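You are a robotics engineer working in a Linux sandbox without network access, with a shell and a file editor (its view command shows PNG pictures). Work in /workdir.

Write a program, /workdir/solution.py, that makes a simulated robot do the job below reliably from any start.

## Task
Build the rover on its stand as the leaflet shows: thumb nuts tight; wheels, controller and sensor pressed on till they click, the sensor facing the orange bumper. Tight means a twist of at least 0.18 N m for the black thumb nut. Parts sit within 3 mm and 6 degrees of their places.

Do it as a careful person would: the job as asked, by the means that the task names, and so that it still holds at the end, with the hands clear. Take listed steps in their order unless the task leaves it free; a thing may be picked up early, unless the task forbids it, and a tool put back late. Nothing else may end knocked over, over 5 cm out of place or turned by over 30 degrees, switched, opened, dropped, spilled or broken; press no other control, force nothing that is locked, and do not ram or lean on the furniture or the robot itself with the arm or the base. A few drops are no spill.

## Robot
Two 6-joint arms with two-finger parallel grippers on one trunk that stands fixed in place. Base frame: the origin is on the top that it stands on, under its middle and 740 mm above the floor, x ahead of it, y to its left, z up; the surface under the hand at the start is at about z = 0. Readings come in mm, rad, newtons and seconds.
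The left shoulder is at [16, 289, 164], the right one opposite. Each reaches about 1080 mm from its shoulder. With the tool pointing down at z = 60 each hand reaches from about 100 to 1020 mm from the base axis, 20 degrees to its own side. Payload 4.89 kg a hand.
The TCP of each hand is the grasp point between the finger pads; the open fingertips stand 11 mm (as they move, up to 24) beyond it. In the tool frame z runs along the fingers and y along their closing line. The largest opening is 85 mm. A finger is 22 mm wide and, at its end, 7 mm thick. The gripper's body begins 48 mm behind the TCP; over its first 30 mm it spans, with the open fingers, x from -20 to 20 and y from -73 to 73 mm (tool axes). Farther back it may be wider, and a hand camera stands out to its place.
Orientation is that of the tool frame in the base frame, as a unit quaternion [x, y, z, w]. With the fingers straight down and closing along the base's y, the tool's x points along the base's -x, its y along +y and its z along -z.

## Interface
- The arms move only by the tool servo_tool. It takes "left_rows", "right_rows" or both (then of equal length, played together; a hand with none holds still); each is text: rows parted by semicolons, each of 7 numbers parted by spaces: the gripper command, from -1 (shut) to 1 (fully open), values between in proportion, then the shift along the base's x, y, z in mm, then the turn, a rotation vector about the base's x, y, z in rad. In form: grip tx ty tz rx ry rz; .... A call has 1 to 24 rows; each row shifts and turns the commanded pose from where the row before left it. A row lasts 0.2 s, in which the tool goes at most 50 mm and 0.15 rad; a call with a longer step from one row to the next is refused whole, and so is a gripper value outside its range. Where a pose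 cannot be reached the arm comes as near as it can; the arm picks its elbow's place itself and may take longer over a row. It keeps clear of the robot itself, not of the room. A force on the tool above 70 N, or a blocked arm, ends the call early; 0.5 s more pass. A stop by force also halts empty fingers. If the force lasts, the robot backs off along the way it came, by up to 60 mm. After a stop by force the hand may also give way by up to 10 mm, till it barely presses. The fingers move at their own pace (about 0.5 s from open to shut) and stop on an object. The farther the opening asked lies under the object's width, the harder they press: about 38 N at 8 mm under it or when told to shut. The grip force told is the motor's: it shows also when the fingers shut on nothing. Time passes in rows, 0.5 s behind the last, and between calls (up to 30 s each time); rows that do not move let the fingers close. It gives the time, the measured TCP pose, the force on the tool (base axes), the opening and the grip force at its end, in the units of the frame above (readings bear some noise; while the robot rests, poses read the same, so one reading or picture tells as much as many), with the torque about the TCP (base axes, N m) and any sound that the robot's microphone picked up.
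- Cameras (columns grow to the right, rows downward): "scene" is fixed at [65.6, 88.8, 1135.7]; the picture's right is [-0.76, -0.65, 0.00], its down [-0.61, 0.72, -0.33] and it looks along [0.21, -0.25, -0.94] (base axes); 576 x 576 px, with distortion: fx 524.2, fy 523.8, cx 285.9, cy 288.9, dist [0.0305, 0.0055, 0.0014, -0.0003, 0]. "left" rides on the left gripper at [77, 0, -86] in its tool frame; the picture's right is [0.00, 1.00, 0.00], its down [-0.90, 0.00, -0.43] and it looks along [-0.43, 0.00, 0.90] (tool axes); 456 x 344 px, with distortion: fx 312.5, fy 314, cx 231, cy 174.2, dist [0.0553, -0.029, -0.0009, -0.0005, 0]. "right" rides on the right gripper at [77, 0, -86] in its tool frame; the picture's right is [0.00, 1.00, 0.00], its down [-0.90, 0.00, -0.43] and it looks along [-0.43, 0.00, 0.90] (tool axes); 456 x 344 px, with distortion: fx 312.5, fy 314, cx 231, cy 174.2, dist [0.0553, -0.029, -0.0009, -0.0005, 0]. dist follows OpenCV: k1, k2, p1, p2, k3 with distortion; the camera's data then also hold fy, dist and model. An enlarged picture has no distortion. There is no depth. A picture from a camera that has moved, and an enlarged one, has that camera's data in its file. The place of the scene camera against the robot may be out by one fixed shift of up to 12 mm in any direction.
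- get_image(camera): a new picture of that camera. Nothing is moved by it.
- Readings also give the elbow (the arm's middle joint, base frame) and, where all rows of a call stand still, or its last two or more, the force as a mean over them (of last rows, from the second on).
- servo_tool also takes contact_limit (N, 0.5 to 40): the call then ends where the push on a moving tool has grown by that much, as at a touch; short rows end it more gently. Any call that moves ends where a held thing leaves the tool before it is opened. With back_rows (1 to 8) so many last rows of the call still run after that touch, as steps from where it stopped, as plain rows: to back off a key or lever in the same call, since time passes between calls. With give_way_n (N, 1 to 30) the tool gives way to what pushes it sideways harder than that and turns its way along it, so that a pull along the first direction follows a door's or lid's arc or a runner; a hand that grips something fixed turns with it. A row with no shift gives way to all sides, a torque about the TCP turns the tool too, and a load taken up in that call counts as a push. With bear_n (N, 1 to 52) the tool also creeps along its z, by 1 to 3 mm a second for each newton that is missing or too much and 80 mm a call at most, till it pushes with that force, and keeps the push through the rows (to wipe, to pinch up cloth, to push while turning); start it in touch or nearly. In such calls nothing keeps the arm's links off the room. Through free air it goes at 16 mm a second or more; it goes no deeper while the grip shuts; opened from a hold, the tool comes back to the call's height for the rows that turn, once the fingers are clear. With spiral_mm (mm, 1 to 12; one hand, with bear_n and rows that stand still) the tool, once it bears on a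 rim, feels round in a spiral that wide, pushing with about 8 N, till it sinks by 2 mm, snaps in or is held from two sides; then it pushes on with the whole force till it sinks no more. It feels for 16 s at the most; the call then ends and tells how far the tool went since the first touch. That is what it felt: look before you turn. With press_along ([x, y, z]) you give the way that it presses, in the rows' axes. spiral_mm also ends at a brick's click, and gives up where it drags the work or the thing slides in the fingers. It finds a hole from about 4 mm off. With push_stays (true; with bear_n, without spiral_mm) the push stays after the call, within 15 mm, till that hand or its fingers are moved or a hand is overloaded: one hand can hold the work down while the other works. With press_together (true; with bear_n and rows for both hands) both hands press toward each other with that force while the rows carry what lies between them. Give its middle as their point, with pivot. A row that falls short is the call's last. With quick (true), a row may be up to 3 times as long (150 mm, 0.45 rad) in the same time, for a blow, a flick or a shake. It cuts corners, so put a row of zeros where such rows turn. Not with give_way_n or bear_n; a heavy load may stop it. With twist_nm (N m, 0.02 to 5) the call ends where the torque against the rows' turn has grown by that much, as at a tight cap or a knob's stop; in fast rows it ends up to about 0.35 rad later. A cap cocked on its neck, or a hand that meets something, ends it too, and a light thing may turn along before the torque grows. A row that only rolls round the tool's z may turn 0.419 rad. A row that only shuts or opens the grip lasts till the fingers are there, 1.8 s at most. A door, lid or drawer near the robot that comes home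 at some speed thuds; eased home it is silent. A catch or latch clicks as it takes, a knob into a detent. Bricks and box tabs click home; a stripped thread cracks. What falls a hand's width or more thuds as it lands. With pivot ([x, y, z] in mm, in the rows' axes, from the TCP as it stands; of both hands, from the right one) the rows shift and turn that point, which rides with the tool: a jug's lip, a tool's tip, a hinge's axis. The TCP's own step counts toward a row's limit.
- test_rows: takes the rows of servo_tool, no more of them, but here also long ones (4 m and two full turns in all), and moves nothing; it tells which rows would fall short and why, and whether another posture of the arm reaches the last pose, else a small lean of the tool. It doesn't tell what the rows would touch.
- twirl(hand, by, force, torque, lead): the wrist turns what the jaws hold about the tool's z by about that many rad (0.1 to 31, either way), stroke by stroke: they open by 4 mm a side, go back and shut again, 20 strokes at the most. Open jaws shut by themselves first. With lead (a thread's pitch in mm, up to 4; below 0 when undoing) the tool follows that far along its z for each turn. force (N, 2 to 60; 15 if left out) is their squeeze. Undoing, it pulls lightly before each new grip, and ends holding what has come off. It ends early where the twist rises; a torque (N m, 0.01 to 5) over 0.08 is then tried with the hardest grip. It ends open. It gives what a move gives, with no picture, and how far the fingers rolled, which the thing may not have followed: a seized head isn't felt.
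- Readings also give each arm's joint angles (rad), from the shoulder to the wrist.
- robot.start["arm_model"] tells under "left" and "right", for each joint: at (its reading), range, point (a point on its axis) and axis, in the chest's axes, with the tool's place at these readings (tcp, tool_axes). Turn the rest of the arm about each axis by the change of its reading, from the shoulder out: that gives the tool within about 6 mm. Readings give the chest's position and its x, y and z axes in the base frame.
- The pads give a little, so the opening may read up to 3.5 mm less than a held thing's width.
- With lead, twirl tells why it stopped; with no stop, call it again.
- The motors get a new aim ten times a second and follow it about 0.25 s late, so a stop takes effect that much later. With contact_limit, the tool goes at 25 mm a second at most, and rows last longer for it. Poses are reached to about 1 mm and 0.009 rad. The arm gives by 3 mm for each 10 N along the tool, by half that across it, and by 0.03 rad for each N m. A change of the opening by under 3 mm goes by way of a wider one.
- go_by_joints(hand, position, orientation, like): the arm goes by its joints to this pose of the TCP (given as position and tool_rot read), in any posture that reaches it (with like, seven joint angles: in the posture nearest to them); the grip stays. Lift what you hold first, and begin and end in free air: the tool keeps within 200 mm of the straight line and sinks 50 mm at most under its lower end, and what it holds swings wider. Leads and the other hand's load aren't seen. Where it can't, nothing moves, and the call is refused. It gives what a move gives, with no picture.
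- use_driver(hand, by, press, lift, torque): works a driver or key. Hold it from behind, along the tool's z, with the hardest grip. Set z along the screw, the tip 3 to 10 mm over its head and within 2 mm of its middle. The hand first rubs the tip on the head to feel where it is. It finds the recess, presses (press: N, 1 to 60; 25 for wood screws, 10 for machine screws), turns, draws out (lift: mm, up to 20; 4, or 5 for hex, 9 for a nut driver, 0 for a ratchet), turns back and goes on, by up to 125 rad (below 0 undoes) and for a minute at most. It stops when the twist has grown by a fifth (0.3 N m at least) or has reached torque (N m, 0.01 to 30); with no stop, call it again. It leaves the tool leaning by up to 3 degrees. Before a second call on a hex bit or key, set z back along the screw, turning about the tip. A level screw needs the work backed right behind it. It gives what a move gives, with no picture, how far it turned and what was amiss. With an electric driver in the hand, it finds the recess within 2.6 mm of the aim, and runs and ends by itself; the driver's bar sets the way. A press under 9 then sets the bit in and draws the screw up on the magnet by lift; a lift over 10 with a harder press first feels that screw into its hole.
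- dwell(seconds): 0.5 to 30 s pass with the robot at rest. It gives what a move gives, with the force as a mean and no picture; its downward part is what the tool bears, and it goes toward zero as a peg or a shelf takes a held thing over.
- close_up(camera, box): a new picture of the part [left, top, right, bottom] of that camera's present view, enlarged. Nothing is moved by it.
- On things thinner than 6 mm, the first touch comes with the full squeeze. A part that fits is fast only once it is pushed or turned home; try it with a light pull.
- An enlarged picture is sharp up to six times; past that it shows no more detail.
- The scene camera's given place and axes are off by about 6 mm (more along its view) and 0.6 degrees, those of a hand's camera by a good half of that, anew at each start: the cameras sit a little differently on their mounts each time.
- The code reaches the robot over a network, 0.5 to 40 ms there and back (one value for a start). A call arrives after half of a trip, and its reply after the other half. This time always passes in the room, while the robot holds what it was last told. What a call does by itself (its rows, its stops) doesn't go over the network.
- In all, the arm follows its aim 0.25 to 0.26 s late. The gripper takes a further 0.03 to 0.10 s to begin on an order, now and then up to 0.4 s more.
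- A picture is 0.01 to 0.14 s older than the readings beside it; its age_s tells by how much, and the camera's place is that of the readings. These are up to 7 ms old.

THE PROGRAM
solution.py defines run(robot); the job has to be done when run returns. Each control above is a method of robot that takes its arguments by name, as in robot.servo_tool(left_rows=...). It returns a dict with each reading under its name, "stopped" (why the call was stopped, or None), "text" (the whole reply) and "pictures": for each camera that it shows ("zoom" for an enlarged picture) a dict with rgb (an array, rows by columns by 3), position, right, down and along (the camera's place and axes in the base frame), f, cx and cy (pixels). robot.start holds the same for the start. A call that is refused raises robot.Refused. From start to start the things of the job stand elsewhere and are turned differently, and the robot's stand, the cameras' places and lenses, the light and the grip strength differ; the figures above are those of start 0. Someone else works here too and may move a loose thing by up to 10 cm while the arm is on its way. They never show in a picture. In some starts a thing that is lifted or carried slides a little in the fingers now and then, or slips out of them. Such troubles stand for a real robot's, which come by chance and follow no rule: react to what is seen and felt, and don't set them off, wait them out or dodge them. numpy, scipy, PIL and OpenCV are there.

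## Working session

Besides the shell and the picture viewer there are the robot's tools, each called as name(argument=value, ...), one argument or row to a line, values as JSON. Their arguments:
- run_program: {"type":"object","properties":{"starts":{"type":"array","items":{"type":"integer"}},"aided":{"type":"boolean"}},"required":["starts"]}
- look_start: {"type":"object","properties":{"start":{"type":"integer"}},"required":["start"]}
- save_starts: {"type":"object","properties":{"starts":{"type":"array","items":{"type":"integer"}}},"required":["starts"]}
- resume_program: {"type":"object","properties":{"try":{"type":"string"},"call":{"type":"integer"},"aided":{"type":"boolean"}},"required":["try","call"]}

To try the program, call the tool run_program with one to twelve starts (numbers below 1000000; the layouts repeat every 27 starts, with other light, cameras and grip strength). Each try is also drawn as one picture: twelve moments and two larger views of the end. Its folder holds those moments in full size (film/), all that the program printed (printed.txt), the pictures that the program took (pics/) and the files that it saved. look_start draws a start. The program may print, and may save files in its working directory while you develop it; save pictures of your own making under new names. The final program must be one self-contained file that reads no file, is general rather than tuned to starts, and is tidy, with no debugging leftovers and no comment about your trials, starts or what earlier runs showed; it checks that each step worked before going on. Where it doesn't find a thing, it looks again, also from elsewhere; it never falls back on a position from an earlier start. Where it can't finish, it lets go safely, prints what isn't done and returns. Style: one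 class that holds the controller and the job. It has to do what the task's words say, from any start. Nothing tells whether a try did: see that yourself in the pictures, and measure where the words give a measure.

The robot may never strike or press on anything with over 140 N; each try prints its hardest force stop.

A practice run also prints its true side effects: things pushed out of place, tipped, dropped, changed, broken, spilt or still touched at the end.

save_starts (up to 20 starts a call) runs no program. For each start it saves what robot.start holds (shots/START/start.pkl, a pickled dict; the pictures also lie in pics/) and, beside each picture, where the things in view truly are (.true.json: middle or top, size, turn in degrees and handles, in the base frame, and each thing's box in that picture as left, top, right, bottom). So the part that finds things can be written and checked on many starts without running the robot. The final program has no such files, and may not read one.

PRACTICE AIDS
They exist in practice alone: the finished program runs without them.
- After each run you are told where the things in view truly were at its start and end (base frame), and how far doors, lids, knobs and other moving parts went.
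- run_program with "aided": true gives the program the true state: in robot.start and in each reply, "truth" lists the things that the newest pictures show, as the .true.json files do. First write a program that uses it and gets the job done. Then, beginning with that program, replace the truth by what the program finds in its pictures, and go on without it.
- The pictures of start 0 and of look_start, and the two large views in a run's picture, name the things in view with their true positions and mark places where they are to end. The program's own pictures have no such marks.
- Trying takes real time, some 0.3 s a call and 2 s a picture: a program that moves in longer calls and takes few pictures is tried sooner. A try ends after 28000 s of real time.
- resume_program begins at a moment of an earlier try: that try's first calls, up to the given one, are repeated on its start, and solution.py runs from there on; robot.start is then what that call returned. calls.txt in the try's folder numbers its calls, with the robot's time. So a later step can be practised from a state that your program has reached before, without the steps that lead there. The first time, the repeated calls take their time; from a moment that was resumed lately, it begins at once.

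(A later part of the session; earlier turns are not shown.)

```bash
cd /workdir; ls; wc -l src/*.py; ls runs | tail -30
```

```text
__pycache__
ba.py
build.sh
dev.py
dims1.py
dims2.py
dims3.py
dv.py
ed.py
eng.py
geo.py
mont.py
pics
rover.py
runs
shots
solution.py
src
start0
t1.py
t10.py
t11.py
t2.py
t3.py
t4.py
t5.py
t6.py
t7.py
t8.py
t9.py
tmp
v1.py
xcal.py
xlib.py
  209 src/a_head.py
  210 src/b_kit.py
  261 src/c_vision.py
  495 src/d_ctrl.py
  493 src/e_job.py
 1668 total
008_start1
009_start1
010_start0
010_start10
010_start11
010_start2
010_start3
010_start6
010_start7
010_start8
011_start6
012_start1
012_start11
013_start1
014_start1
015_start1
016_start0
016_start1
016_start3
016_start5
017_start1
018_start1
019_start1
020_start1
021_start0
021_start11
021_start2
021_start3
021_start6
021_start8
```

```bash
cd /workdir; cat src/a_head.py src/b_kit.py
```

```text
"""Builds the rover kit on its stand with two arms and their hand cameras.

Lengths are in mm. A pose is a 4 x 4 matrix. Every part is modelled as a few boxes and rods;
the same model serves to find the part in pictures and to keep the hands clear of it.
"""
import re
from collections import namedtuple
from functools import lru_cache
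from itertools import islice, product
from types import SimpleNamespace

import cv2
import numpy as np
from scipy import ndimage, sparse
from scipy.optimize import least_squares
from scipy.sparse.csgraph import dijkstra
from scipy.spatial.transform import Rotation

Solid = namedtuple("Solid", "round frame half bevel paint")
View = namedtuple("View", "hand rgb camera f cx cy tool blockers")
Fit = namedtuple("Fit", "pose agreement shown support", defaults=(0.0, 0.0, 0.0))
Match = namedtuple("Match", "evidence share pose")
X, Y, Z = np.eye(3)
SIDES = (-1, 1)


# ---------------------------------------------------------------- poses and solids

def pose(position=(0, 0, 0), turn=(0, 0, 0)):
    """The pose at a position, turned by a rotation vector in degrees."""
    matrix = np.eye(4)
    matrix[:3, :3] = Rotation.from_rotvec(np.radians(turn)).as_matrix()
    matrix[:3, 3] = position
    return matrix


def axes(y, z, position=(0, 0, 0)):
    """The pose with the given y and z axes."""
    matrix = np.eye(4)
    matrix[:3] = np.column_stack([np.cross(y, z), y, z, position])
    return matrix


def inverse(matrix):
    return np.linalg.inv(matrix)


def carry(matrix, points):
    return np.asarray(points, float) @ matrix[:3, :3].T + matrix[:3, 3]


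def shifted(matrix, shift):
    return pose(shift) @ matrix


def turned(matrix, turn):
    """The pose turned about its own origin by a rotation vector in base axes, in degrees."""
    return pose(matrix[:3, 3], turn) @ pose(-matrix[:3, 3]) @ matrix


def turn_between(start, end):
    return np.degrees(Rotation.from_matrix(end[:3, :3] @ start[:3, :3].T).as_rotvec())


def length(vectors):
    return np.linalg.norm(vectors, axis=-1)


def unit(vectors):
    return vectors / np.maximum(length(vectors), 1e-12)[..., None]


def angle(a, b):
    return np.degrees(np.arccos(np.clip(np.dot(a, b), -1, 1)))


def swing(a, b):
    """The least turn that takes the direction a to b."""
    axis = np.cross(a, b)
    if length(axis) < 1e-6:
        axis = np.cross(a, Y if abs(a[1]) < 0.9 else X)
    return unit(axis) * angle(a, b)


def without_spin(matrix, model):
    """The pose with the origin and z axis of matrix that is turned the least from the model."""
    return shifted(turned(model, swing(model[:3, 2], matrix[:3, 2])), (matrix - model)[:3, 3])


def alike(matrices, model):
    """Which of the poses are within 35 degrees and 60 mm of the model."""
    facing = (matrices[..., :3, :3] * model[:3, :3]).sum((-1, -2)) > 1 + 2 * np.cos(np.radians(35))
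    return facing & (length(matrices[..., :3, 3] - model[:3, 3]) < 60)


def wrap(degrees):
    return (degrees + 180) % 360 - 180


def from_segment(points, start, end):
    way = end - start
    share = np.clip(((points - start) * way).sum(-1) / (way * way).sum(-1), 0, 1)
    return length(points - start - share[..., None] * way)


def heading(degrees):
    return np.array([np.cos(np.radians(degrees)), np.sin(np.radians(degrees)), 0])


def box(centre, size, paint=None, bevel=0.0):
    return Solid(False, pose(centre), np.array(size) / 2, bevel, paint)


def rod(centre, axis, diameter, height, paint=None, bevel=0.0):
    return Solid(True, pose(centre, swing(Z, axis)), np.array([diameter, diameter, height]) / 2, bevel, paint)


def placed(shape, matrix):
    return [solid._replace(frame=matrix @ solid.frame) for solid in shape]


def distance(solid, points):
    """The signed distance of points from a solid."""
    local = (points - solid.frame[:3, 3]) @ solid.frame[:3, :3]
    if solid.round:
        excess = np.stack([np.hypot(local[..., 0], local[..., 1]), abs(local[..., 2])], -1) - solid.half[1:]
    else:
        excess = abs(local) - solid.half
    return length(np.maximum(excess, 0)) + np.minimum(excess.max(-1), 0)


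def skin(shape, gap):
    """Points on the surfaces of a shape, at most gap apart."""
    points = []
    for solid in shape:
        counts = np.ceil(2 * solid.half / gap).astype(int) + 1
        grid = np.stack(np.meshgrid(*[np.linspace(-1, 1, n) for n in counts]), -1).reshape(-1, 3)
        grid = grid[abs(grid).max(1) > 0.999]
        if solid.round:
            grid[:, :2] = unit(grid[:, :2]) * abs(grid[:, :2]).max(1)[:, None]
        points.append(carry(solid.frame, grid * solid.half))
    return np.concatenate(points)


def depths(shape, eye, directions):
    """How far each ray goes till it meets each solid; infinite where it misses."""
    result = []
    for solid in shape:
        start = (eye - solid.frame[:3, 3]) @ solid.frame[:3, :3]
        way = directions @ solid.frame[:3, :3]
        way[abs(way) < 1e-9] = 1e-9
        half = solid.half - 0.3 * solid.bevel
        middle, spread = -start / way, half / abs(way)
        enter, leave = middle - spread, middle + spread
        if solid.round:
            a, b = (way[:, :2] ** 2).sum(1), way[:, :2] @ start[:2]
            root = b * b - a * (start[:2] @ start[:2] - half[0] ** 2)
            chord = np.sqrt(np.maximum(root, 0))
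            enter = np.maximum((-b - chord) / a, enter[:, 2])
            leave = np.where(root > 0, np.minimum((-b + chord) / a, leave[:, 2]), -1)
        else:
            enter, leave = enter.max(1), leave.min(1)
        result.append(np.where((enter <= leave) & (enter > 0), enter, np.inf))
    return np.array(result).reshape(len(shape), len(directions))


def silhouette(solid, eye, gap):
    """Points on the outline of a solid as seen from the eye, with the outward normals there."""
    eye = carry(inverse(solid.frame), eye)
    half = np.maximum(solid.half - solid.bevel, 0)
    pieces = [np.zeros((0, 9))]

    def straight(corner, axis):
        count = int(2 * (half @ axis) / gap)
        spots = (corner + np.outer((2 * np.arange(count) + 1) / max(count, 1) - 1, axis)) * half
        pieces.append(np.c_[spots, np.tile(np.r_[axis, corner], (count, 1))])

    if solid.round:
        around = np.linspace(0, 2 * np.pi, max(12, int(2 * np.pi * half[0] / gap)), endpoint=False)
        ring = np.c_[np.cos(around), np.sin(around), 0 * around]
        for side in SIDES:
            rim = ring[(ring @ eye > half[0]) != (side * eye[2] > half[2])] + side * Z
            pieces.append(np.c_[rim * half, np.cross(Z, rim), rim])
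            if length(eye[:2]) > half[0]:
                tangent = np.arctan2(eye[1], eye[0]) + side * np.arccos(half[0] / length(eye[:2]))
                straight(heading(np.degrees(tangent)), Z)
    else:
        for (u, v, axis), a, b in product(((X, Y, Z), (Y, Z, X), (Z, X, Y)), SIDES, SIDES):
            if (a * eye @ u > half @ u) != (b * eye @ v > half @ v):
                straight(a * u + b * v, axis)
    points, along, outward = np.split(np.concatenate(pieces), 3, axis=1)
    normals = unit(np.cross(along, points - eye))
    normals *= np.where((normals * outward).sum(1) < 0, -1, 1)[:, None]
    return carry(solid.frame, points + solid.bevel * normals), normals @ solid.frame[:3, :3].T


def visible_outline(shape, eye, gap, blockers=()):
    """The outline points of a shape that have another paint behind them, and which are not blocked."""
    pieces = [silhouette(solid, eye, gap) if solid.paint else (np.zeros((0, 3)),) * 2 for solid in shape]
    owner = np.repeat(np.arange(len(shape)), [len(piece[0]) for piece in pieces])
    points, normals = map(np.concatenate, zip(*pieces))
    sight = points + 0.15 * normals - eye
    met = depths(shape, eye, unit(sight))
    met[owner, np.arange(len(owner))] = np.inf
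    paints = np.array([str(solid.paint) for solid in shape])
    blends = np.isfinite(met.min(0)) & (paints[met.argmin(0)] == paints[owner])
    keep = (met.min(0) > length(sight) - 0.3) & ~blends
    blocked = depths(blockers, eye, unit(sight[keep])).min(0, initial=np.inf) < length(sight[keep]) - 0.3
    return points[keep], normals[keep], ~blocked

# ---------------------------------------------------------------- the kit

PLATE_HEIGHT = 44.0
CORNERS = list(product(SIDES, SIDES))
STUDS = [np.array([89.0 * a, 34.0 * b, 0]) for a, b in CORNERS]

# The chassis' frame lies in the middle of the plate's top, with x pointing away from the bumper.
CHASSIS = [box((0, 0, -2), (200, 130, 4), "plate"), box((-104.6, 0, 3), (8.6, 110, 13.5), "orange", 2.5)]
for a, b in CORNERS:
    CHASSIS += [
        box((4.7 * a, 28.5 * b, 0), (2, 45, 0.1), "copper"), box((17 * a, 50.6 * b, 0), (26, 2, 0.1), "copper"),
        rod((89 * a, 34 * b, 16), Z, 6, 32, "steel", 0.7),
        box((28.5 * a, 20.6 * b, 3.5), (13, 3, 7)), box((36.1 * a, 11 * b, 3.5), (3, 22, 7)),
        box((61 * a, 39 * b, 6.5), (36, 3, 13)), box((79.1 * a, 50.5 * b, 6.5), (3, 26, 13)),
        box((50.5 * a, 62.1 * b, 5), (15, 3, 10)), box((11.6 * a, 50.6 * b, 3.5), (3, 15, 7))]
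STAND = [box((0, 0, -24), (150, 50, 40)), box((0, 0, -41), (24, 160, 6))]
RACK = [box((0, 0, 3), (60, 60, 6))] + [box((20 * side, 0, 9), (4, 60, 6)) for side in SIDES]

# The frame of each part lies in the middle of its main body.
SHAPES = {
    "chassis": CHASSIS,
    "battery": [box((0, 0, 0), (68, 37, 19), "blue", 3), box((0, 0, 9.5), (50, 28, 0.1), "white")],
    "motor": [box((13, 0, 0), (37, 19, 22), "yellow", 1.6), rod((-15.5, 0, 0), X, 18.7, 20, "steel"),
              rod((-28.5, 0, 0), X, 18.3, 6, "black", 0.5), rod((20.5, 14.85, 0), Y, 5.2, 10.7, "white")],
    "spacer": [rod((0, 0, 0), Z, 15, 23, "grey")]
    + [rod((0, 0, 11.5 * side), Z, size, thick, paint) for side in SIDES
       for size, thick, paint in ((15, 0.1, "white"), (7, 0.2, "hole"))],
    "deck": [box((0, 0, 0), (200, 130, 4), "brown"), box((0, 0, 2), (200, 130, 0.1), "wood"),
             box((-27, 0, 22), (22, 22, 40), "black", 1.5), box((-27, 0, 46), (10, 10, 8), "grey")]
    + [rod(stud + 2 * Z, Z, 7.5, 0.2, "hole") for stud in STUDS]
    + [box((36, 30.1 * side, 5), (47.2, 3, 6), "black") for side in SIDES]
    + [box((36 + 22.1 * a, 24 * b, 5), (3, 9, 6), "black") for a, b in CORNERS],
    "nut": [rod((0, 0, 3.75), Z, 26, 10.5, "black", 0.8), rod((0, 0, -5.25), Z, 16, 7.5, "black"),
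            rod((0, 0, 9), Z, 9, 0.1, "brass"), rod((0, 0, 9), Z, 6.6, 0.2, "hole")],
    "wheel": [rod((0, 0, 0), Z, 56, 18, "black", 3), rod((0, 0, -11), Z, 11, 4, "red")]
    + [rod((0, 0, 9 * side), Z, 44, 0.1, "red") for side in SIDES],
    "controller": [box((0, 0, 0), (56, 40, 17), "green", 1), box((0, 2.6, 8.5), (15.4, 15.4, 0.1), "black")],
    "sensor": [box((0, 0, 0), (22, 46, 28), "teal", 1)]
    + [rod((15.2, 12.5 * side, 3), X, 16, 8.4, "steel", 0.8) for side in SIDES],
}

# ups: the part's axes that point up as it usually lies. marks: the paints by which it is spotted and
# the radius of that patch. round: it is the same all round its z axis.
Kind = namedtuple("Kind", "count ups marks radius round")
KINDS = {
    "chassis": Kind(1, [Z], ["orange"], 10, False),
    "deck": Kind(1, [Z], ["wood"], 60, False),
    "battery": Kind(1, [Z], ["blue"], 30, False),
    "motor": Kind(4, [Z, -Z], ["yellow"], 15, False),
    "sensor": Kind(1, [Z], ["teal"], 18, False),
    "controller": Kind(1, [Z], ["green"], 26, False),
    "wheel": Kind(4, [X], ["black", "red"], 24, True),
    "nut": Kind(4, [Z], ["black"], 14, True),
    "spacer": Kind(4, [Z], ["white"], 8, True),
}
SKINS = {kind: skin(shape, 5) for kind, shape in SHAPES.items()}

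# Pictures are balanced so that the mat has this colour. A paint is a range of log(red / green),
# of log(blue / green) and of log brightness, and the weight of its evidence.
MAT_COLOUR = np.array([90.0, 108.0, 78.0])
PAINTS = {
    "mat": (-0.24, -0.08, -0.38, -0.22, 3.5, 5.2, 1),
    "plate": (0.02, 0.15, -0.2, -0.04, 3.1, 4.8, 0.5),
    "orange": (0.42, 0.8, -1.8, -0.6, 3.6, 5.2, 2),
    "copper": (0.1, 0.4, -0.5, -0.25, 3.7, 5.5, 1),
    "steel": (-0.1, 0.14, -0.33, -0.04, 3.3, 5.6, 0.5),
    "blue": (-0.9, -0.15, 0.15, 0.7, 3.2, 5.0, 1.5),
    "white": (0.03, 0.17, -0.25, -0.05, 4.7, 5.6, 1.5),
    "grey": (-0.08, 0.12, -0.34, -0.05, 3.7, 5.2, 0.5),
    "yellow": (0.08, 0.33, -1.8, -0.75, 3.4, 5.2, 1.5),
    "black": (-0.03, 0.25, -0.4, 0.0, 2.0, 4.15, 1),
    "hole": (-0.2, 0.9, -1.5, 0.0, 2.0, 4.4, 0.5),
    "brass": (0.1, 0.32, -0.85, -0.45, 4.0, 5.4, 3),
    "wood": (0.25, 0.38, -0.65, -0.38, 4.2, 5.4, 1),
    "brown": (0.2, 0.6, -1.0, -0.25, 2.5, 4.8, 0.5),
    "red": (0.45, 1.8, -0.7, 0.05, 2.5, 4.8, 1.5),
    "green": (-1.1, -0.3, -0.8, -0.3, 3.0, 4.9, 1.5),
    "teal": (-1.0, -0.35, -0.17, 0.08, 3.2, 5.1, 1.5),
}

# Where a part can be held: the point between the pads, their closing line and the width there.
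GRIPS = {
    "battery": [((0, 0, 0), Y, 37), ((0, 0, 0), X, 68), ((0, 0, 0), Z, 19)],
    "motor": [((0, 0, 0), X, 63), ((13, -4, 0), Z, 22)]
    + [((-17, 0, 0), np.roll(heading(a), 1), 18.7) for a in (0, 20, 90, 160)],
    "spacer": [((0, 0, 0), heading(a), 15) for a in range(0, 180, 15)],
    "deck": [((-27, 0, 18), X, 22), ((-27, 0, 18), Y, 22)],
    "nut": [((0, 0, 3), heading(a), 26) for a in range(0, 180, 15)],
    "wheel": [((0, 0, z), heading(a), 56) for a in range(0, 180, 15) for z in (3.5, -3.5)],
    "controller": [((0, 0, 0), Y, 40), ((0, 0, 0), X, 56), ((0, 0, 0), Z, 17)],
    "sensor": [((0, 0, 2), Y, 46), ((0, 0, 0), Z, 28)],
}
# How far the fingertips may go past that point, the firmest hold first.
GRIP_DEPTHS = {"wheel": (12, 7, 2, -2), "sensor": (8, 4, 0)}
USUAL_DEPTHS = (6, 2, -2)
# The axes that can point up when a part is laid down on the mat.
ALL_AXES = [X, Y, Z, -X, -Y, -Z]
STABLE_UPS = {"battery": ALL_AXES, "motor": [Z, -Z, Y], "spacer": [Z, -Z], "deck": [Z], "nut": [Z, -Z, X],
              "wheel": [X, Z], "controller": ALL_AXES, "sensor": [Z, -Z, X, Y, -Y]}

# Turns after which a part still has nearly the same outline.
LOOKALIKES = {"battery": [180 * X], "motor": [90 * X, 180 * X, -90 * X], "controller": [180 * X],
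              "sensor": [180 * X, 180 * Y, 180 * Z]}

# The parts that click home, and the push in newtons that they may be given.
CLICK_FORCES = {"wheel": 12, "controller": 22, "sensor": 22}
# The twists in N m to which a thumb nut is turned: the second is for a grip too weak for the first.
NUT_TWISTS = (0.26, 0.21)
THREAD_PITCH = 1.0


def seat(name, kind, where, way=-Z, entry=8.0):
    """A part's place on the chassis; it goes in along way and is guided over the last entry mm."""
    return SimpleNamespace(name=name, kind=kind, where=where, way=way, entry=entry, part=None)


def leaflet():
    """The leaflet's steps, each as a list of seats."""
    corners = [("rear" if a > 0 else "front") + (" right" if b > 0 else " left") for a, b in CORNERS]
    return [
        [seat("battery", "battery", pose(9.5 * Z), entry=7)],
        [seat(f"{name} motor", "motor", axes(b * Y, a * b * Z, (45.5 * a, 50.55 * b, 11)), entry=13)
         for name, (a, b) in zip(corners, CORNERS)],
        [seat(f"{name} spacer", "spacer", pose(stud + 11.5 * Z), entry=32) for name, stud in zip(corners, STUDS)],
        [seat("deck", "deck", pose(25 * Z), entry=9)],
        [seat(f"{name} thumb nut", "nut", pose(stud + 36 * Z), entry=5) for name, stud in zip(corners, STUDS)],
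        [seat(f"{name} wheel", "wheel", axes(b * Z, b * Y, (66 * a, 75.3 * b, 11)), -b * Y, 9)
         for name, (a, b) in zip(corners, CORNERS)],
        [seat("controller", "controller", pose((36, 0, 35.5), 90 * Z), entry=6)],
        [seat("sensor", "sensor", pose((-27, 0, 81), 180 * Z), entry=8)],
    ]


def same_poses(kind, where):
    """The poses in which a part looks and fits as it does in the given one."""
    spins = range(0, 360, 15) if KINDS[kind].round else (0, 180) if kind in ("battery", "controller") else (0,)
    flips = (0, 180) if kind == "spacer" else (0,)
    return [where @ pose(turn=flip * X) @ pose(turn=spin * Z) for flip in flips for spin in spins]


# ---------------------------------------------------------------- the hands

HANDS = {"left": 1, "right": -1}
OPEN = 85.0
ARM_STIFFNESS = 2.8
SHOULDER_HEIGHT, WRIST_OFFSET, WRIST_LINK, WRIST_LENGTH = 164.0, 133.0, 100.0, 242.0
HAND_BALLS = [((0, 0, -60), 55), ((0, 0, -150), 55), ((0, 0, -242), 50), ((77, 0, -100), 25),
              ((0, 50, -20), 15), ((0, -50, -20), 15)]
DOWN = axes(Y, -Z)
CAMERA_MOUNT = axes(unit(np.array([-0.9027, 0, -0.4303])), unit(np.array([-0.4303, 0, 0.9027])), (77, 0, -86))


def fingertip(opening):
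    """How far the fingertips stand beyond the TCP."""
    return np.interp(opening, (0, 20, 40, 62, 85), (24, 23.7, 22.3, 18.4, 11))


def fingers(opening):
    tip, half = fingertip(opening), opening / 2
    return [box((0, side * y, tip - back), size) for side in SIDES for y, back, size in (
        (half + 3.75, 19, (22, 7.5, 38)), (half + 9, 26, (14, 8, 24)),
        (half + 14, 48, (28, 28, 22)), (36, 73, (40, 72, 28)))]


@lru_cache(maxsize=None)
def hand_points(opening):
    """Points on the fingers, the gripper's body, the camera and the wrist."""
    shape = fingers(opening)
    body = [rod((0, 0, -175), Z, 90, 220), box((72, 0, -100), (66, 50, 46))]
    return np.concatenate([skin(shape[0::4] + shape[1::4], 4), skin(shape[2::4] + shape[3::4], 10), skin(body, 18)])


@lru_cache(maxsize=None)
def grasps(kind):
    """All ways to hold a part: the tool's pose in the part's frame, the width and a cost."""
    result = []
    for (centre, closing, width), side, slant in product(GRIPS[kind], SIDES, range(0, 360, 15)):
        approach = carry(pose(turn=slant * closing), X if abs(closing[2]) > 0.01 else Z)
        for rank, depth in enumerate(GRIP_DEPTHS.get(kind, USUAL_DEPTHS)):
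            tool = axes(side * closing, approach, centre + (depth - fingertip(width)) * approach)
            result.append(SimpleNamespace(tool=tool, width=width, cost=0.8 * rank))
    return result


def pointing(yaw, pitch=0.0, position=(0, 0, 0)):
    """A tool pose with the fingers down; a pitch of 25 degrees makes the camera look straight down."""
    return pose(position, yaw * Z) @ DOWN @ pose(turn=pitch * Y)


def aimed(target, reach, yaw, pitch):
    """The tool pose from which the camera looks at a point from the given distance."""
    tool = pointing(yaw, pitch)
    return shifted(tool, target - carry(tool @ CAMERA_MOUNT, reach * Z))


def backed(tool, by):
    return tool @ pose(-by * Z)


def distance_to(points, solids):
    """The least distance of the points from the solids, where that is under 8 mm."""
    least = 8.0
    low, high = points.min(0), points.max(0)
    for solid in solids:
        centre, extent = solid.frame[:3, 3], abs(solid.frame[:3, :3]) @ solid.half + 8
        if (centre + extent > low).all() and (centre - extent < high).all():
            near = points[(abs(points - centre) < extent).all(1)]
            least = distance(solid, near).min(initial=least)
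    return least
```

```bash
cd /workdir; cat src/c_vision.py
```

```text
# ---------------------------------------------------------------- pictures

def project(view, points):
    local = carry(inverse(view.camera), points)
    return local[..., :2] / np.maximum(local[..., 2:], 1e-3) * view.f + (view.cx, view.cy)


def rays(view, pixels):
    flat = (np.asarray(pixels, float) - (view.cx, view.cy)) / view.f
    return unit(np.concatenate([flat, np.ones_like(flat[..., :1])], -1) @ view.camera[:3, :3].T)


def on_level(view, pixels, height):
    way = rays(view, pixels)
    return view.camera[:3, 3] + way * ((height - view.camera[2, 3]) / way[..., 2:])


def sample(image, pixels):
    """The image's values at a 2-D array of pixels; NaN outside it."""
    return cv2.remap(image.astype(np.float32), pixels.astype(np.float32), None, cv2.INTER_LINEAR,
                     borderMode=cv2.BORDER_CONSTANT, borderValue=(np.nan,) * 4)


def find_edges(view, shape, where, reach):
    """Looks for a shape's outline within reach (mm) of where it should be.

    Gives the outline's points in the shape's frame, for each the plane through the eye in which
    its edge was seen (normal and offset), the number of points in sight and the number of all.
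    """
    eye, back = view.camera[:3, 3], inverse(where)
    pixel = length(eye - where[:3, 3]) / view.f
    local, normals, clear = visible_outline(shape, carry(back, eye), max(0.8, 5 * pixel), placed(view.blockers, back))
    local, normals = local[clear], normals[clear]
    if not len(local):
        return local, local, np.zeros(0), 0, len(clear)
    points, normals = carry(where, local), normals @ where[:3, :3].T
    spots = project(view, points)
    across = unit(project(view, points + normals) - spots)
    span = max(2.0, reach / pixel)
    steps = np.arange(-span - 3, span + 3.01, 0.5)
    profiles = sample(view.rgb, spots[:, None] + steps[:, None] * across[:, None])
    inside = np.isfinite(profiles).all((1, 2))
    profiles = np.nan_to_num(profiles)
    slope = length(ndimage.gaussian_filter1d(profiles, 1.6, axis=1, order=1))
    peaks = (slope >= np.roll(slope, 1, 1)) & (slope >= np.roll(slope, -1, 1)) & (abs(steps) < span)
    merit = peaks * slope / (ndimage.gaussian_filter1d(profiles.mean(2), 4, axis=1) + 20)
    merit *= np.exp(-0.5 * (steps / span) ** 2)
    rows, best = np.arange(len(spots)), np.clip(merit.argmax(1), 1, len(steps) - 2)
    before, at, after = (slope[rows, best + k] for k in (-1, 0, 1))
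    offset = steps[best] + np.clip(0.25 * (before - after) / np.minimum(before - 2 * at + after, -1e-9), -1, 1)
    edges = spots + offset[:, None] * across
    planes = unit(np.cross(rays(view, edges + across[:, ::-1] * (-1, 1)), rays(view, edges)))
    found = inside & (merit[rows, best] > 0.02)
    return local[found], planes[found], planes[found] @ eye, int(inside.sum()), len(clear)


def fit_pose(views, shape, guess, slack, reaches=(3, 2, 1.2, 0.8), slack_axes=np.eye(3)):
    """Fits a pose to the edges in the views; tells what share of the outline is in sight and agrees.

    slack says how far the pose may leave the guess: three shifts (mm) and three turns (degrees).
    """
    change, where = np.zeros(6), guess
    for reach in reaches:
        found = [find_edges(view, shape, where, reach) for view in views]
        local, planes, offsets = (np.concatenate([each[k] for each in found]) for k in range(3))
        if len(local) < 8:
            return Fit(guess)
        for _ in range(4):
            points = carry(where, local)
            misfit = (points * planes).sum(1) - offsets
            weights = 1 / (1 + (4 * misfit / reach) ** 2) / (0.3 * reach) ** 2 * min(1, 100 / len(local))
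            lever = np.radians(np.cross(points - where[:3, 3], planes))
            slopes = np.c_[planes @ slack_axes, lever @ slack_axes]
            stiffness = 1 / np.square(slack)
            change -= np.linalg.solve(slopes.T * weights @ slopes + np.diag(stiffness),
                                      slopes.T @ (weights * misfit) + stiffness * change)
            where = shifted(turned(guess, slack_axes @ change[3:]), slack_axes @ change[:3])
    pixel = max(length(view.camera[:3, 3] - where[:3, 3]) / view.f for view in views)
    in_sight, total = (sum(each[k] for each in found) for k in (3, 4))
    agreeing = (abs(misfit) < max(0.45, 0.7 * pixel)).sum()
    return Fit(where, agreeing / in_sight, in_sight / total, 2 * agreeing - in_sight)


def fit_camera(views, guesses):
    """Finds how a hand's camera truly sits on its mount from several views of the chassis.

    guesses hold the chassis' pose as each view alone shows it. Gives the correction of the
    camera's pose, the chassis' pose and the median misfit of the edges.
    """
    def unpack(values):
        return pose(values[:3], values[3:6]), shifted(turned(level, values[9] * Z), values[6:9])

    def misfits(values):
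        correction, chassis = unpack(values)
        each = [(carry(inverse(view.camera @ correction) @ chassis, local) * planes).sum(1)
                for view, (local, planes) in zip(views, found)]
        return np.concatenate(each + [0.02 * values])

    level = turned(guesses[0], swing(guesses[0][:3, 2], Z))
    values, seen, wheres = np.zeros(10), views, guesses
    for reach in (1.5, 2, 1, 0.8):
        found = [find_edges(view, CHASSIS, where, reach) for view, where in zip(seen, wheres)]
        found = [(each[0], each[1] @ view.camera[:3, :3]) for view, each in zip(seen, found)]
        result = least_squares(misfits, values, loss="soft_l1" if seen is views else "cauchy", f_scale=reach / 4)
        values = result.x
        correction, chassis = unpack(values)
        seen, wheres = [view._replace(camera=view.camera @ correction) for view in views], [chassis] * len(views)
    return correction, chassis, np.median(abs(result.fun))


def tones(rgb):
    logs = np.log(rgb + 8)
    return np.stack([logs[..., 0] - logs[..., 1], logs[..., 2] - logs[..., 1], logs.mean(-1)], -1)


def likeness(tone, paint):
    """How well each pixel fits a paint, from 0 to 1."""
    low, high = np.reshape(PAINTS[paint][:6], (3, 2)).T
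    excess = np.maximum(np.maximum(low - tone, tone - high), 0) / (0.06, 0.06, 0.15)
    return np.nan_to_num(np.exp(-(excess ** 2).sum(-1)))


def pixel_grid(columns, rows):
    return np.stack(np.meshgrid(columns, rows), -1).astype(float)


def cover(view, solids):
    """The mask of the pixels that the solids take up."""
    mask = np.zeros(view.rgb.shape[:2], np.uint8)
    for solid in solids:
        points = skin([solid], solid.half[0] / 1.5 if solid.round else 2 * solid.half.max())
        points = points[(points - view.camera[:3, 3]) @ view.camera[:3, 2] > 5]
        if len(points) > 2:
            cv2.fillConvexPoly(mask, cv2.convexHull(project(view, points).clip(-9999, 9999).astype(np.int32)), 1)
    return cv2.dilate(mask, np.ones((5, 5), np.uint8)) > 0


def spot_marks(view, kind, hidden):
    """The pixels at which a patch of the kind's paints and size stands out, the clearest first."""
    tone = tones(cv2.blur(view.rgb, (2, 2)))
    patch = np.max([likeness(tone, paint) for paint in KINDS[kind].marks], 0) * ~hidden
    size = KINDS[kind].radius * view.f / length(on_level(view, (view.cx, view.cy), 20) - view.camera[:3, 3])
    response = cv2.GaussianBlur(patch, (0, 0), 0.7 * size) - cv2.GaussianBlur(patch, (0, 0), 1.4 * size)
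    peaks = (response == ndimage.maximum_filter(response, int(3 * size) + 1)) & (response > 0.07)
    return np.argwhere(peaks)[np.argsort(-response[peaks])][:, ::-1]


def resting(kind, up, yaw=0.0, floor=0.0):
    """The pose of a part that lies at the origin with the given axis pointing up."""
    turn = pose(turn=yaw * Z) @ pose(turn=swing(up, Z))
    return shifted(turn, (floor - carry(turn, SKINS[kind])[:, 2].min()) * Z)


def match(view, kind, pixel, postures, reach):
    """Tries postures of a part within reach (mm) of a pixel against the picture's colours.

    Gives for each of them its evidence, the share that this is of a full fit, and its best pose.
    """
    shape = [solid for solid in SHAPES[kind] if solid.paint and solid.half[:2].max() > 2.5]
    eye, radius = view.camera[:3, 3], length(SKINS[kind]).max()
    scale = view.f / ((on_level(view, pixel, postures[0][2, 3]) - eye) @ view.camera[:3, 2])
    stride, inner = 1.2 * radius * scale / 20, np.arange(-20, 21)
    margin = int(reach * scale / stride) + 1
    outer = np.arange(-20 - margin, 21 + margin)
    field = pixel + stride * pixel_grid(outer, outer)
    tone = tones(sample(cv2.GaussianBlur(view.rgb, (0, 0), max(0.4, 0.3 * stride)), field))
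    blocked = depths(view.blockers, eye, rays(view, field).reshape(-1, 3)).min(0, initial=np.inf)
    seen = np.isfinite(tone[..., 0])
    seen &= blocked.reshape(seen.shape) > length(on_level(view, field, postures[0][2, 3]) - eye)
    mat = likeness(tone, "mat")
    paints = np.array([solid.paint for solid in shape])
    fits = {paint: likeness(tone, paint) for paint in set(paints)}
    evidence = {paint: (seen * (PAINTS[paint][6] * (2 * fit - 1) - mat * (1 - fit))).astype(np.float32)
                for paint, fit in fits.items()}
    sight = rays(view, pixel + stride * pixel_grid(inner, inner)).reshape(-1, 3)
    results = []
    for posture in postures:
        met = depths(placed(shape, shifted(posture, on_level(view, pixel, posture[2, 3]) * (1, 1, 0))), eye, sight)
        shown = np.where(np.isfinite(met.min(0)), paints[met.argmin(0)], "").reshape(len(inner), -1)
        total = sum(cv2.matchTemplate(evidence[paint], (shown == paint).astype(np.float32), cv2.TM_CCORR)
                    for paint in evidence)
        full = sum(PAINTS[paint][6] * (shown == paint).sum() for paint in evidence)
        best = np.array(np.unravel_index(total.argmax(), total.shape)[::-1]) - margin
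        spot = on_level(view, pixel + stride * best, posture[2, 3])
        results.append(Match(total.max(), total.max() / full, shifted(posture, spot * (1, 1, 0))))
    return results


def best_matches(view, kind, pixel, postures, reach):
    return sorted(match(view, kind, pixel, postures, reach), key=lambda each: -each.evidence)


def quality(fit):
    """How well a part was seen, from 0 to 1."""
    return fit.agreement * min(1.0, fit.shown / 0.6)


def spoke_contrast(view, where):
    """How strongly the side of a wheel that faces the camera shows six spokes."""
    side = np.sign((view.camera[:3, 3] - where[:3, 3]) @ where[:3, 2])
    around = np.arange(0, 360, 5)
    rings = [[radius * heading(a) + 8.7 * side * Z for a in around] for radius in (12, 14.5, 17)]
    shades = np.log(sample(view.rgb[..., 0], project(view, carry(where, rings))) + 8)
    return abs(np.nan_to_num(shades - np.nanmean(shades)) @ np.exp(6j * np.radians(around))).mean() / len(around)


def likeliest(views, kind, fit):
    """The fit, or that of a pose with nearly the same outline if the views speak clearly for it.

    A wheel that shows only edge-on counts as not surely seen.
    """
    if kind == "wheel":
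        facing = [unit(view.camera[:3, 3] - fit.pose[:3, 3]) @ fit.pose[:3, 2] for view in views]
        best = np.argmax(np.abs(facing))
        if abs(facing[best]) < 0.22:
            return fit._replace(agreement=min(fit.agreement, 0.7))
        print('     spokes %.2f %.3f'%(facing[best],spoke_contrast(views[best], fit.pose)))
        wrong = (spoke_contrast(views[best], fit.pose) > 0.2 * abs(facing[best])) != (facing[best] > 0)
        return fit._replace(pose=fit.pose @ pose(turn=180 * wrong * X))
    rivals = [fit_pose(views, SHAPES[kind], fit.pose @ pose(turn=turn), (1.5, 1.5, 1.5, 0.5, 0.5, 1))
              for turn in LOOKALIKES.get(kind, ())]
    if rivals: print('     rivals',fit.support,[int(r.support) for r in rivals])
    return max([fit] + [rival for rival in rivals if rival.support > 1.08 * fit.support + 4],
               key=lambda each: each.support)


def locate(views, kind, point):
    """Finds a part near a point in several views, whichever way it lies."""
    def judge(turns, centre, reach):
        postures = [shifted(turn, centre[2] * Z) for turn in turns]
        matches = [match(view, kind, project(view, centre), postures, reach) for view in views]
        ranked = sorted(zip(turns, zip(*matches)), key=lambda pair: -sum(each.evidence for each in pair[1]))
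        return [(turn, meeting_point([each.pose[:3, 3] for each in found])) for turn, found in ranked[:40]]

    def meeting_point(seen):
        eyes = np.array([view.camera[:3, 3] for view in views])
        ways = unit(np.array(seen) - eyes)
        across = np.eye(3) - ways[:, :, None] * ways[:, None]
        return np.linalg.solve(across.sum(0) + 1e-3 * np.eye(3), (across @ eyes[..., None]).sum(0)[:, 0] + 1e-3 * point)

    def apart(a, b):
        return angle(a[:3, 2], b[:3, 2]) if KINDS[kind].round else length(turn_between(a, b))

    if KINDS[kind].round:
        ups = [np.roll(heading(tilt), 2) for tilt in range(0, 181, 30)]
    else:
        ups = [unit(np.array(up)) for up in product((-1.0, 0, 1), repeat=3) if 0 < np.count_nonzero(up) < 3]
    leads = []
    for turn, centre in judge([pose(turn=yaw * Z) @ pose(turn=swing(up, Z)) for up in ups
                               for yaw in range(0, 360, 20)], point, 30):
        if len(leads) < 6 and all(apart(turn, other) > 35 for other, _ in leads):
            leads.append((turn, centre))
    fits = []
    for turn, centre in leads:
        for size in (14, 7):
            nudges = [pose(turn=size * np.array(nudge)) for nudge in product((-1, 0, 1), repeat=3)]
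            turn, centre = judge([nudge @ turn for nudge in nudges], centre, 8)[0]
        fits.append(fit_pose(views, SHAPES[kind], shifted(turn, centre), (4, 4, 4, 8, 8, 8), (5, 3, 2, 1.5, 1, 0.8)))
    return likeliest(views, kind, max(fits, key=quality))
```

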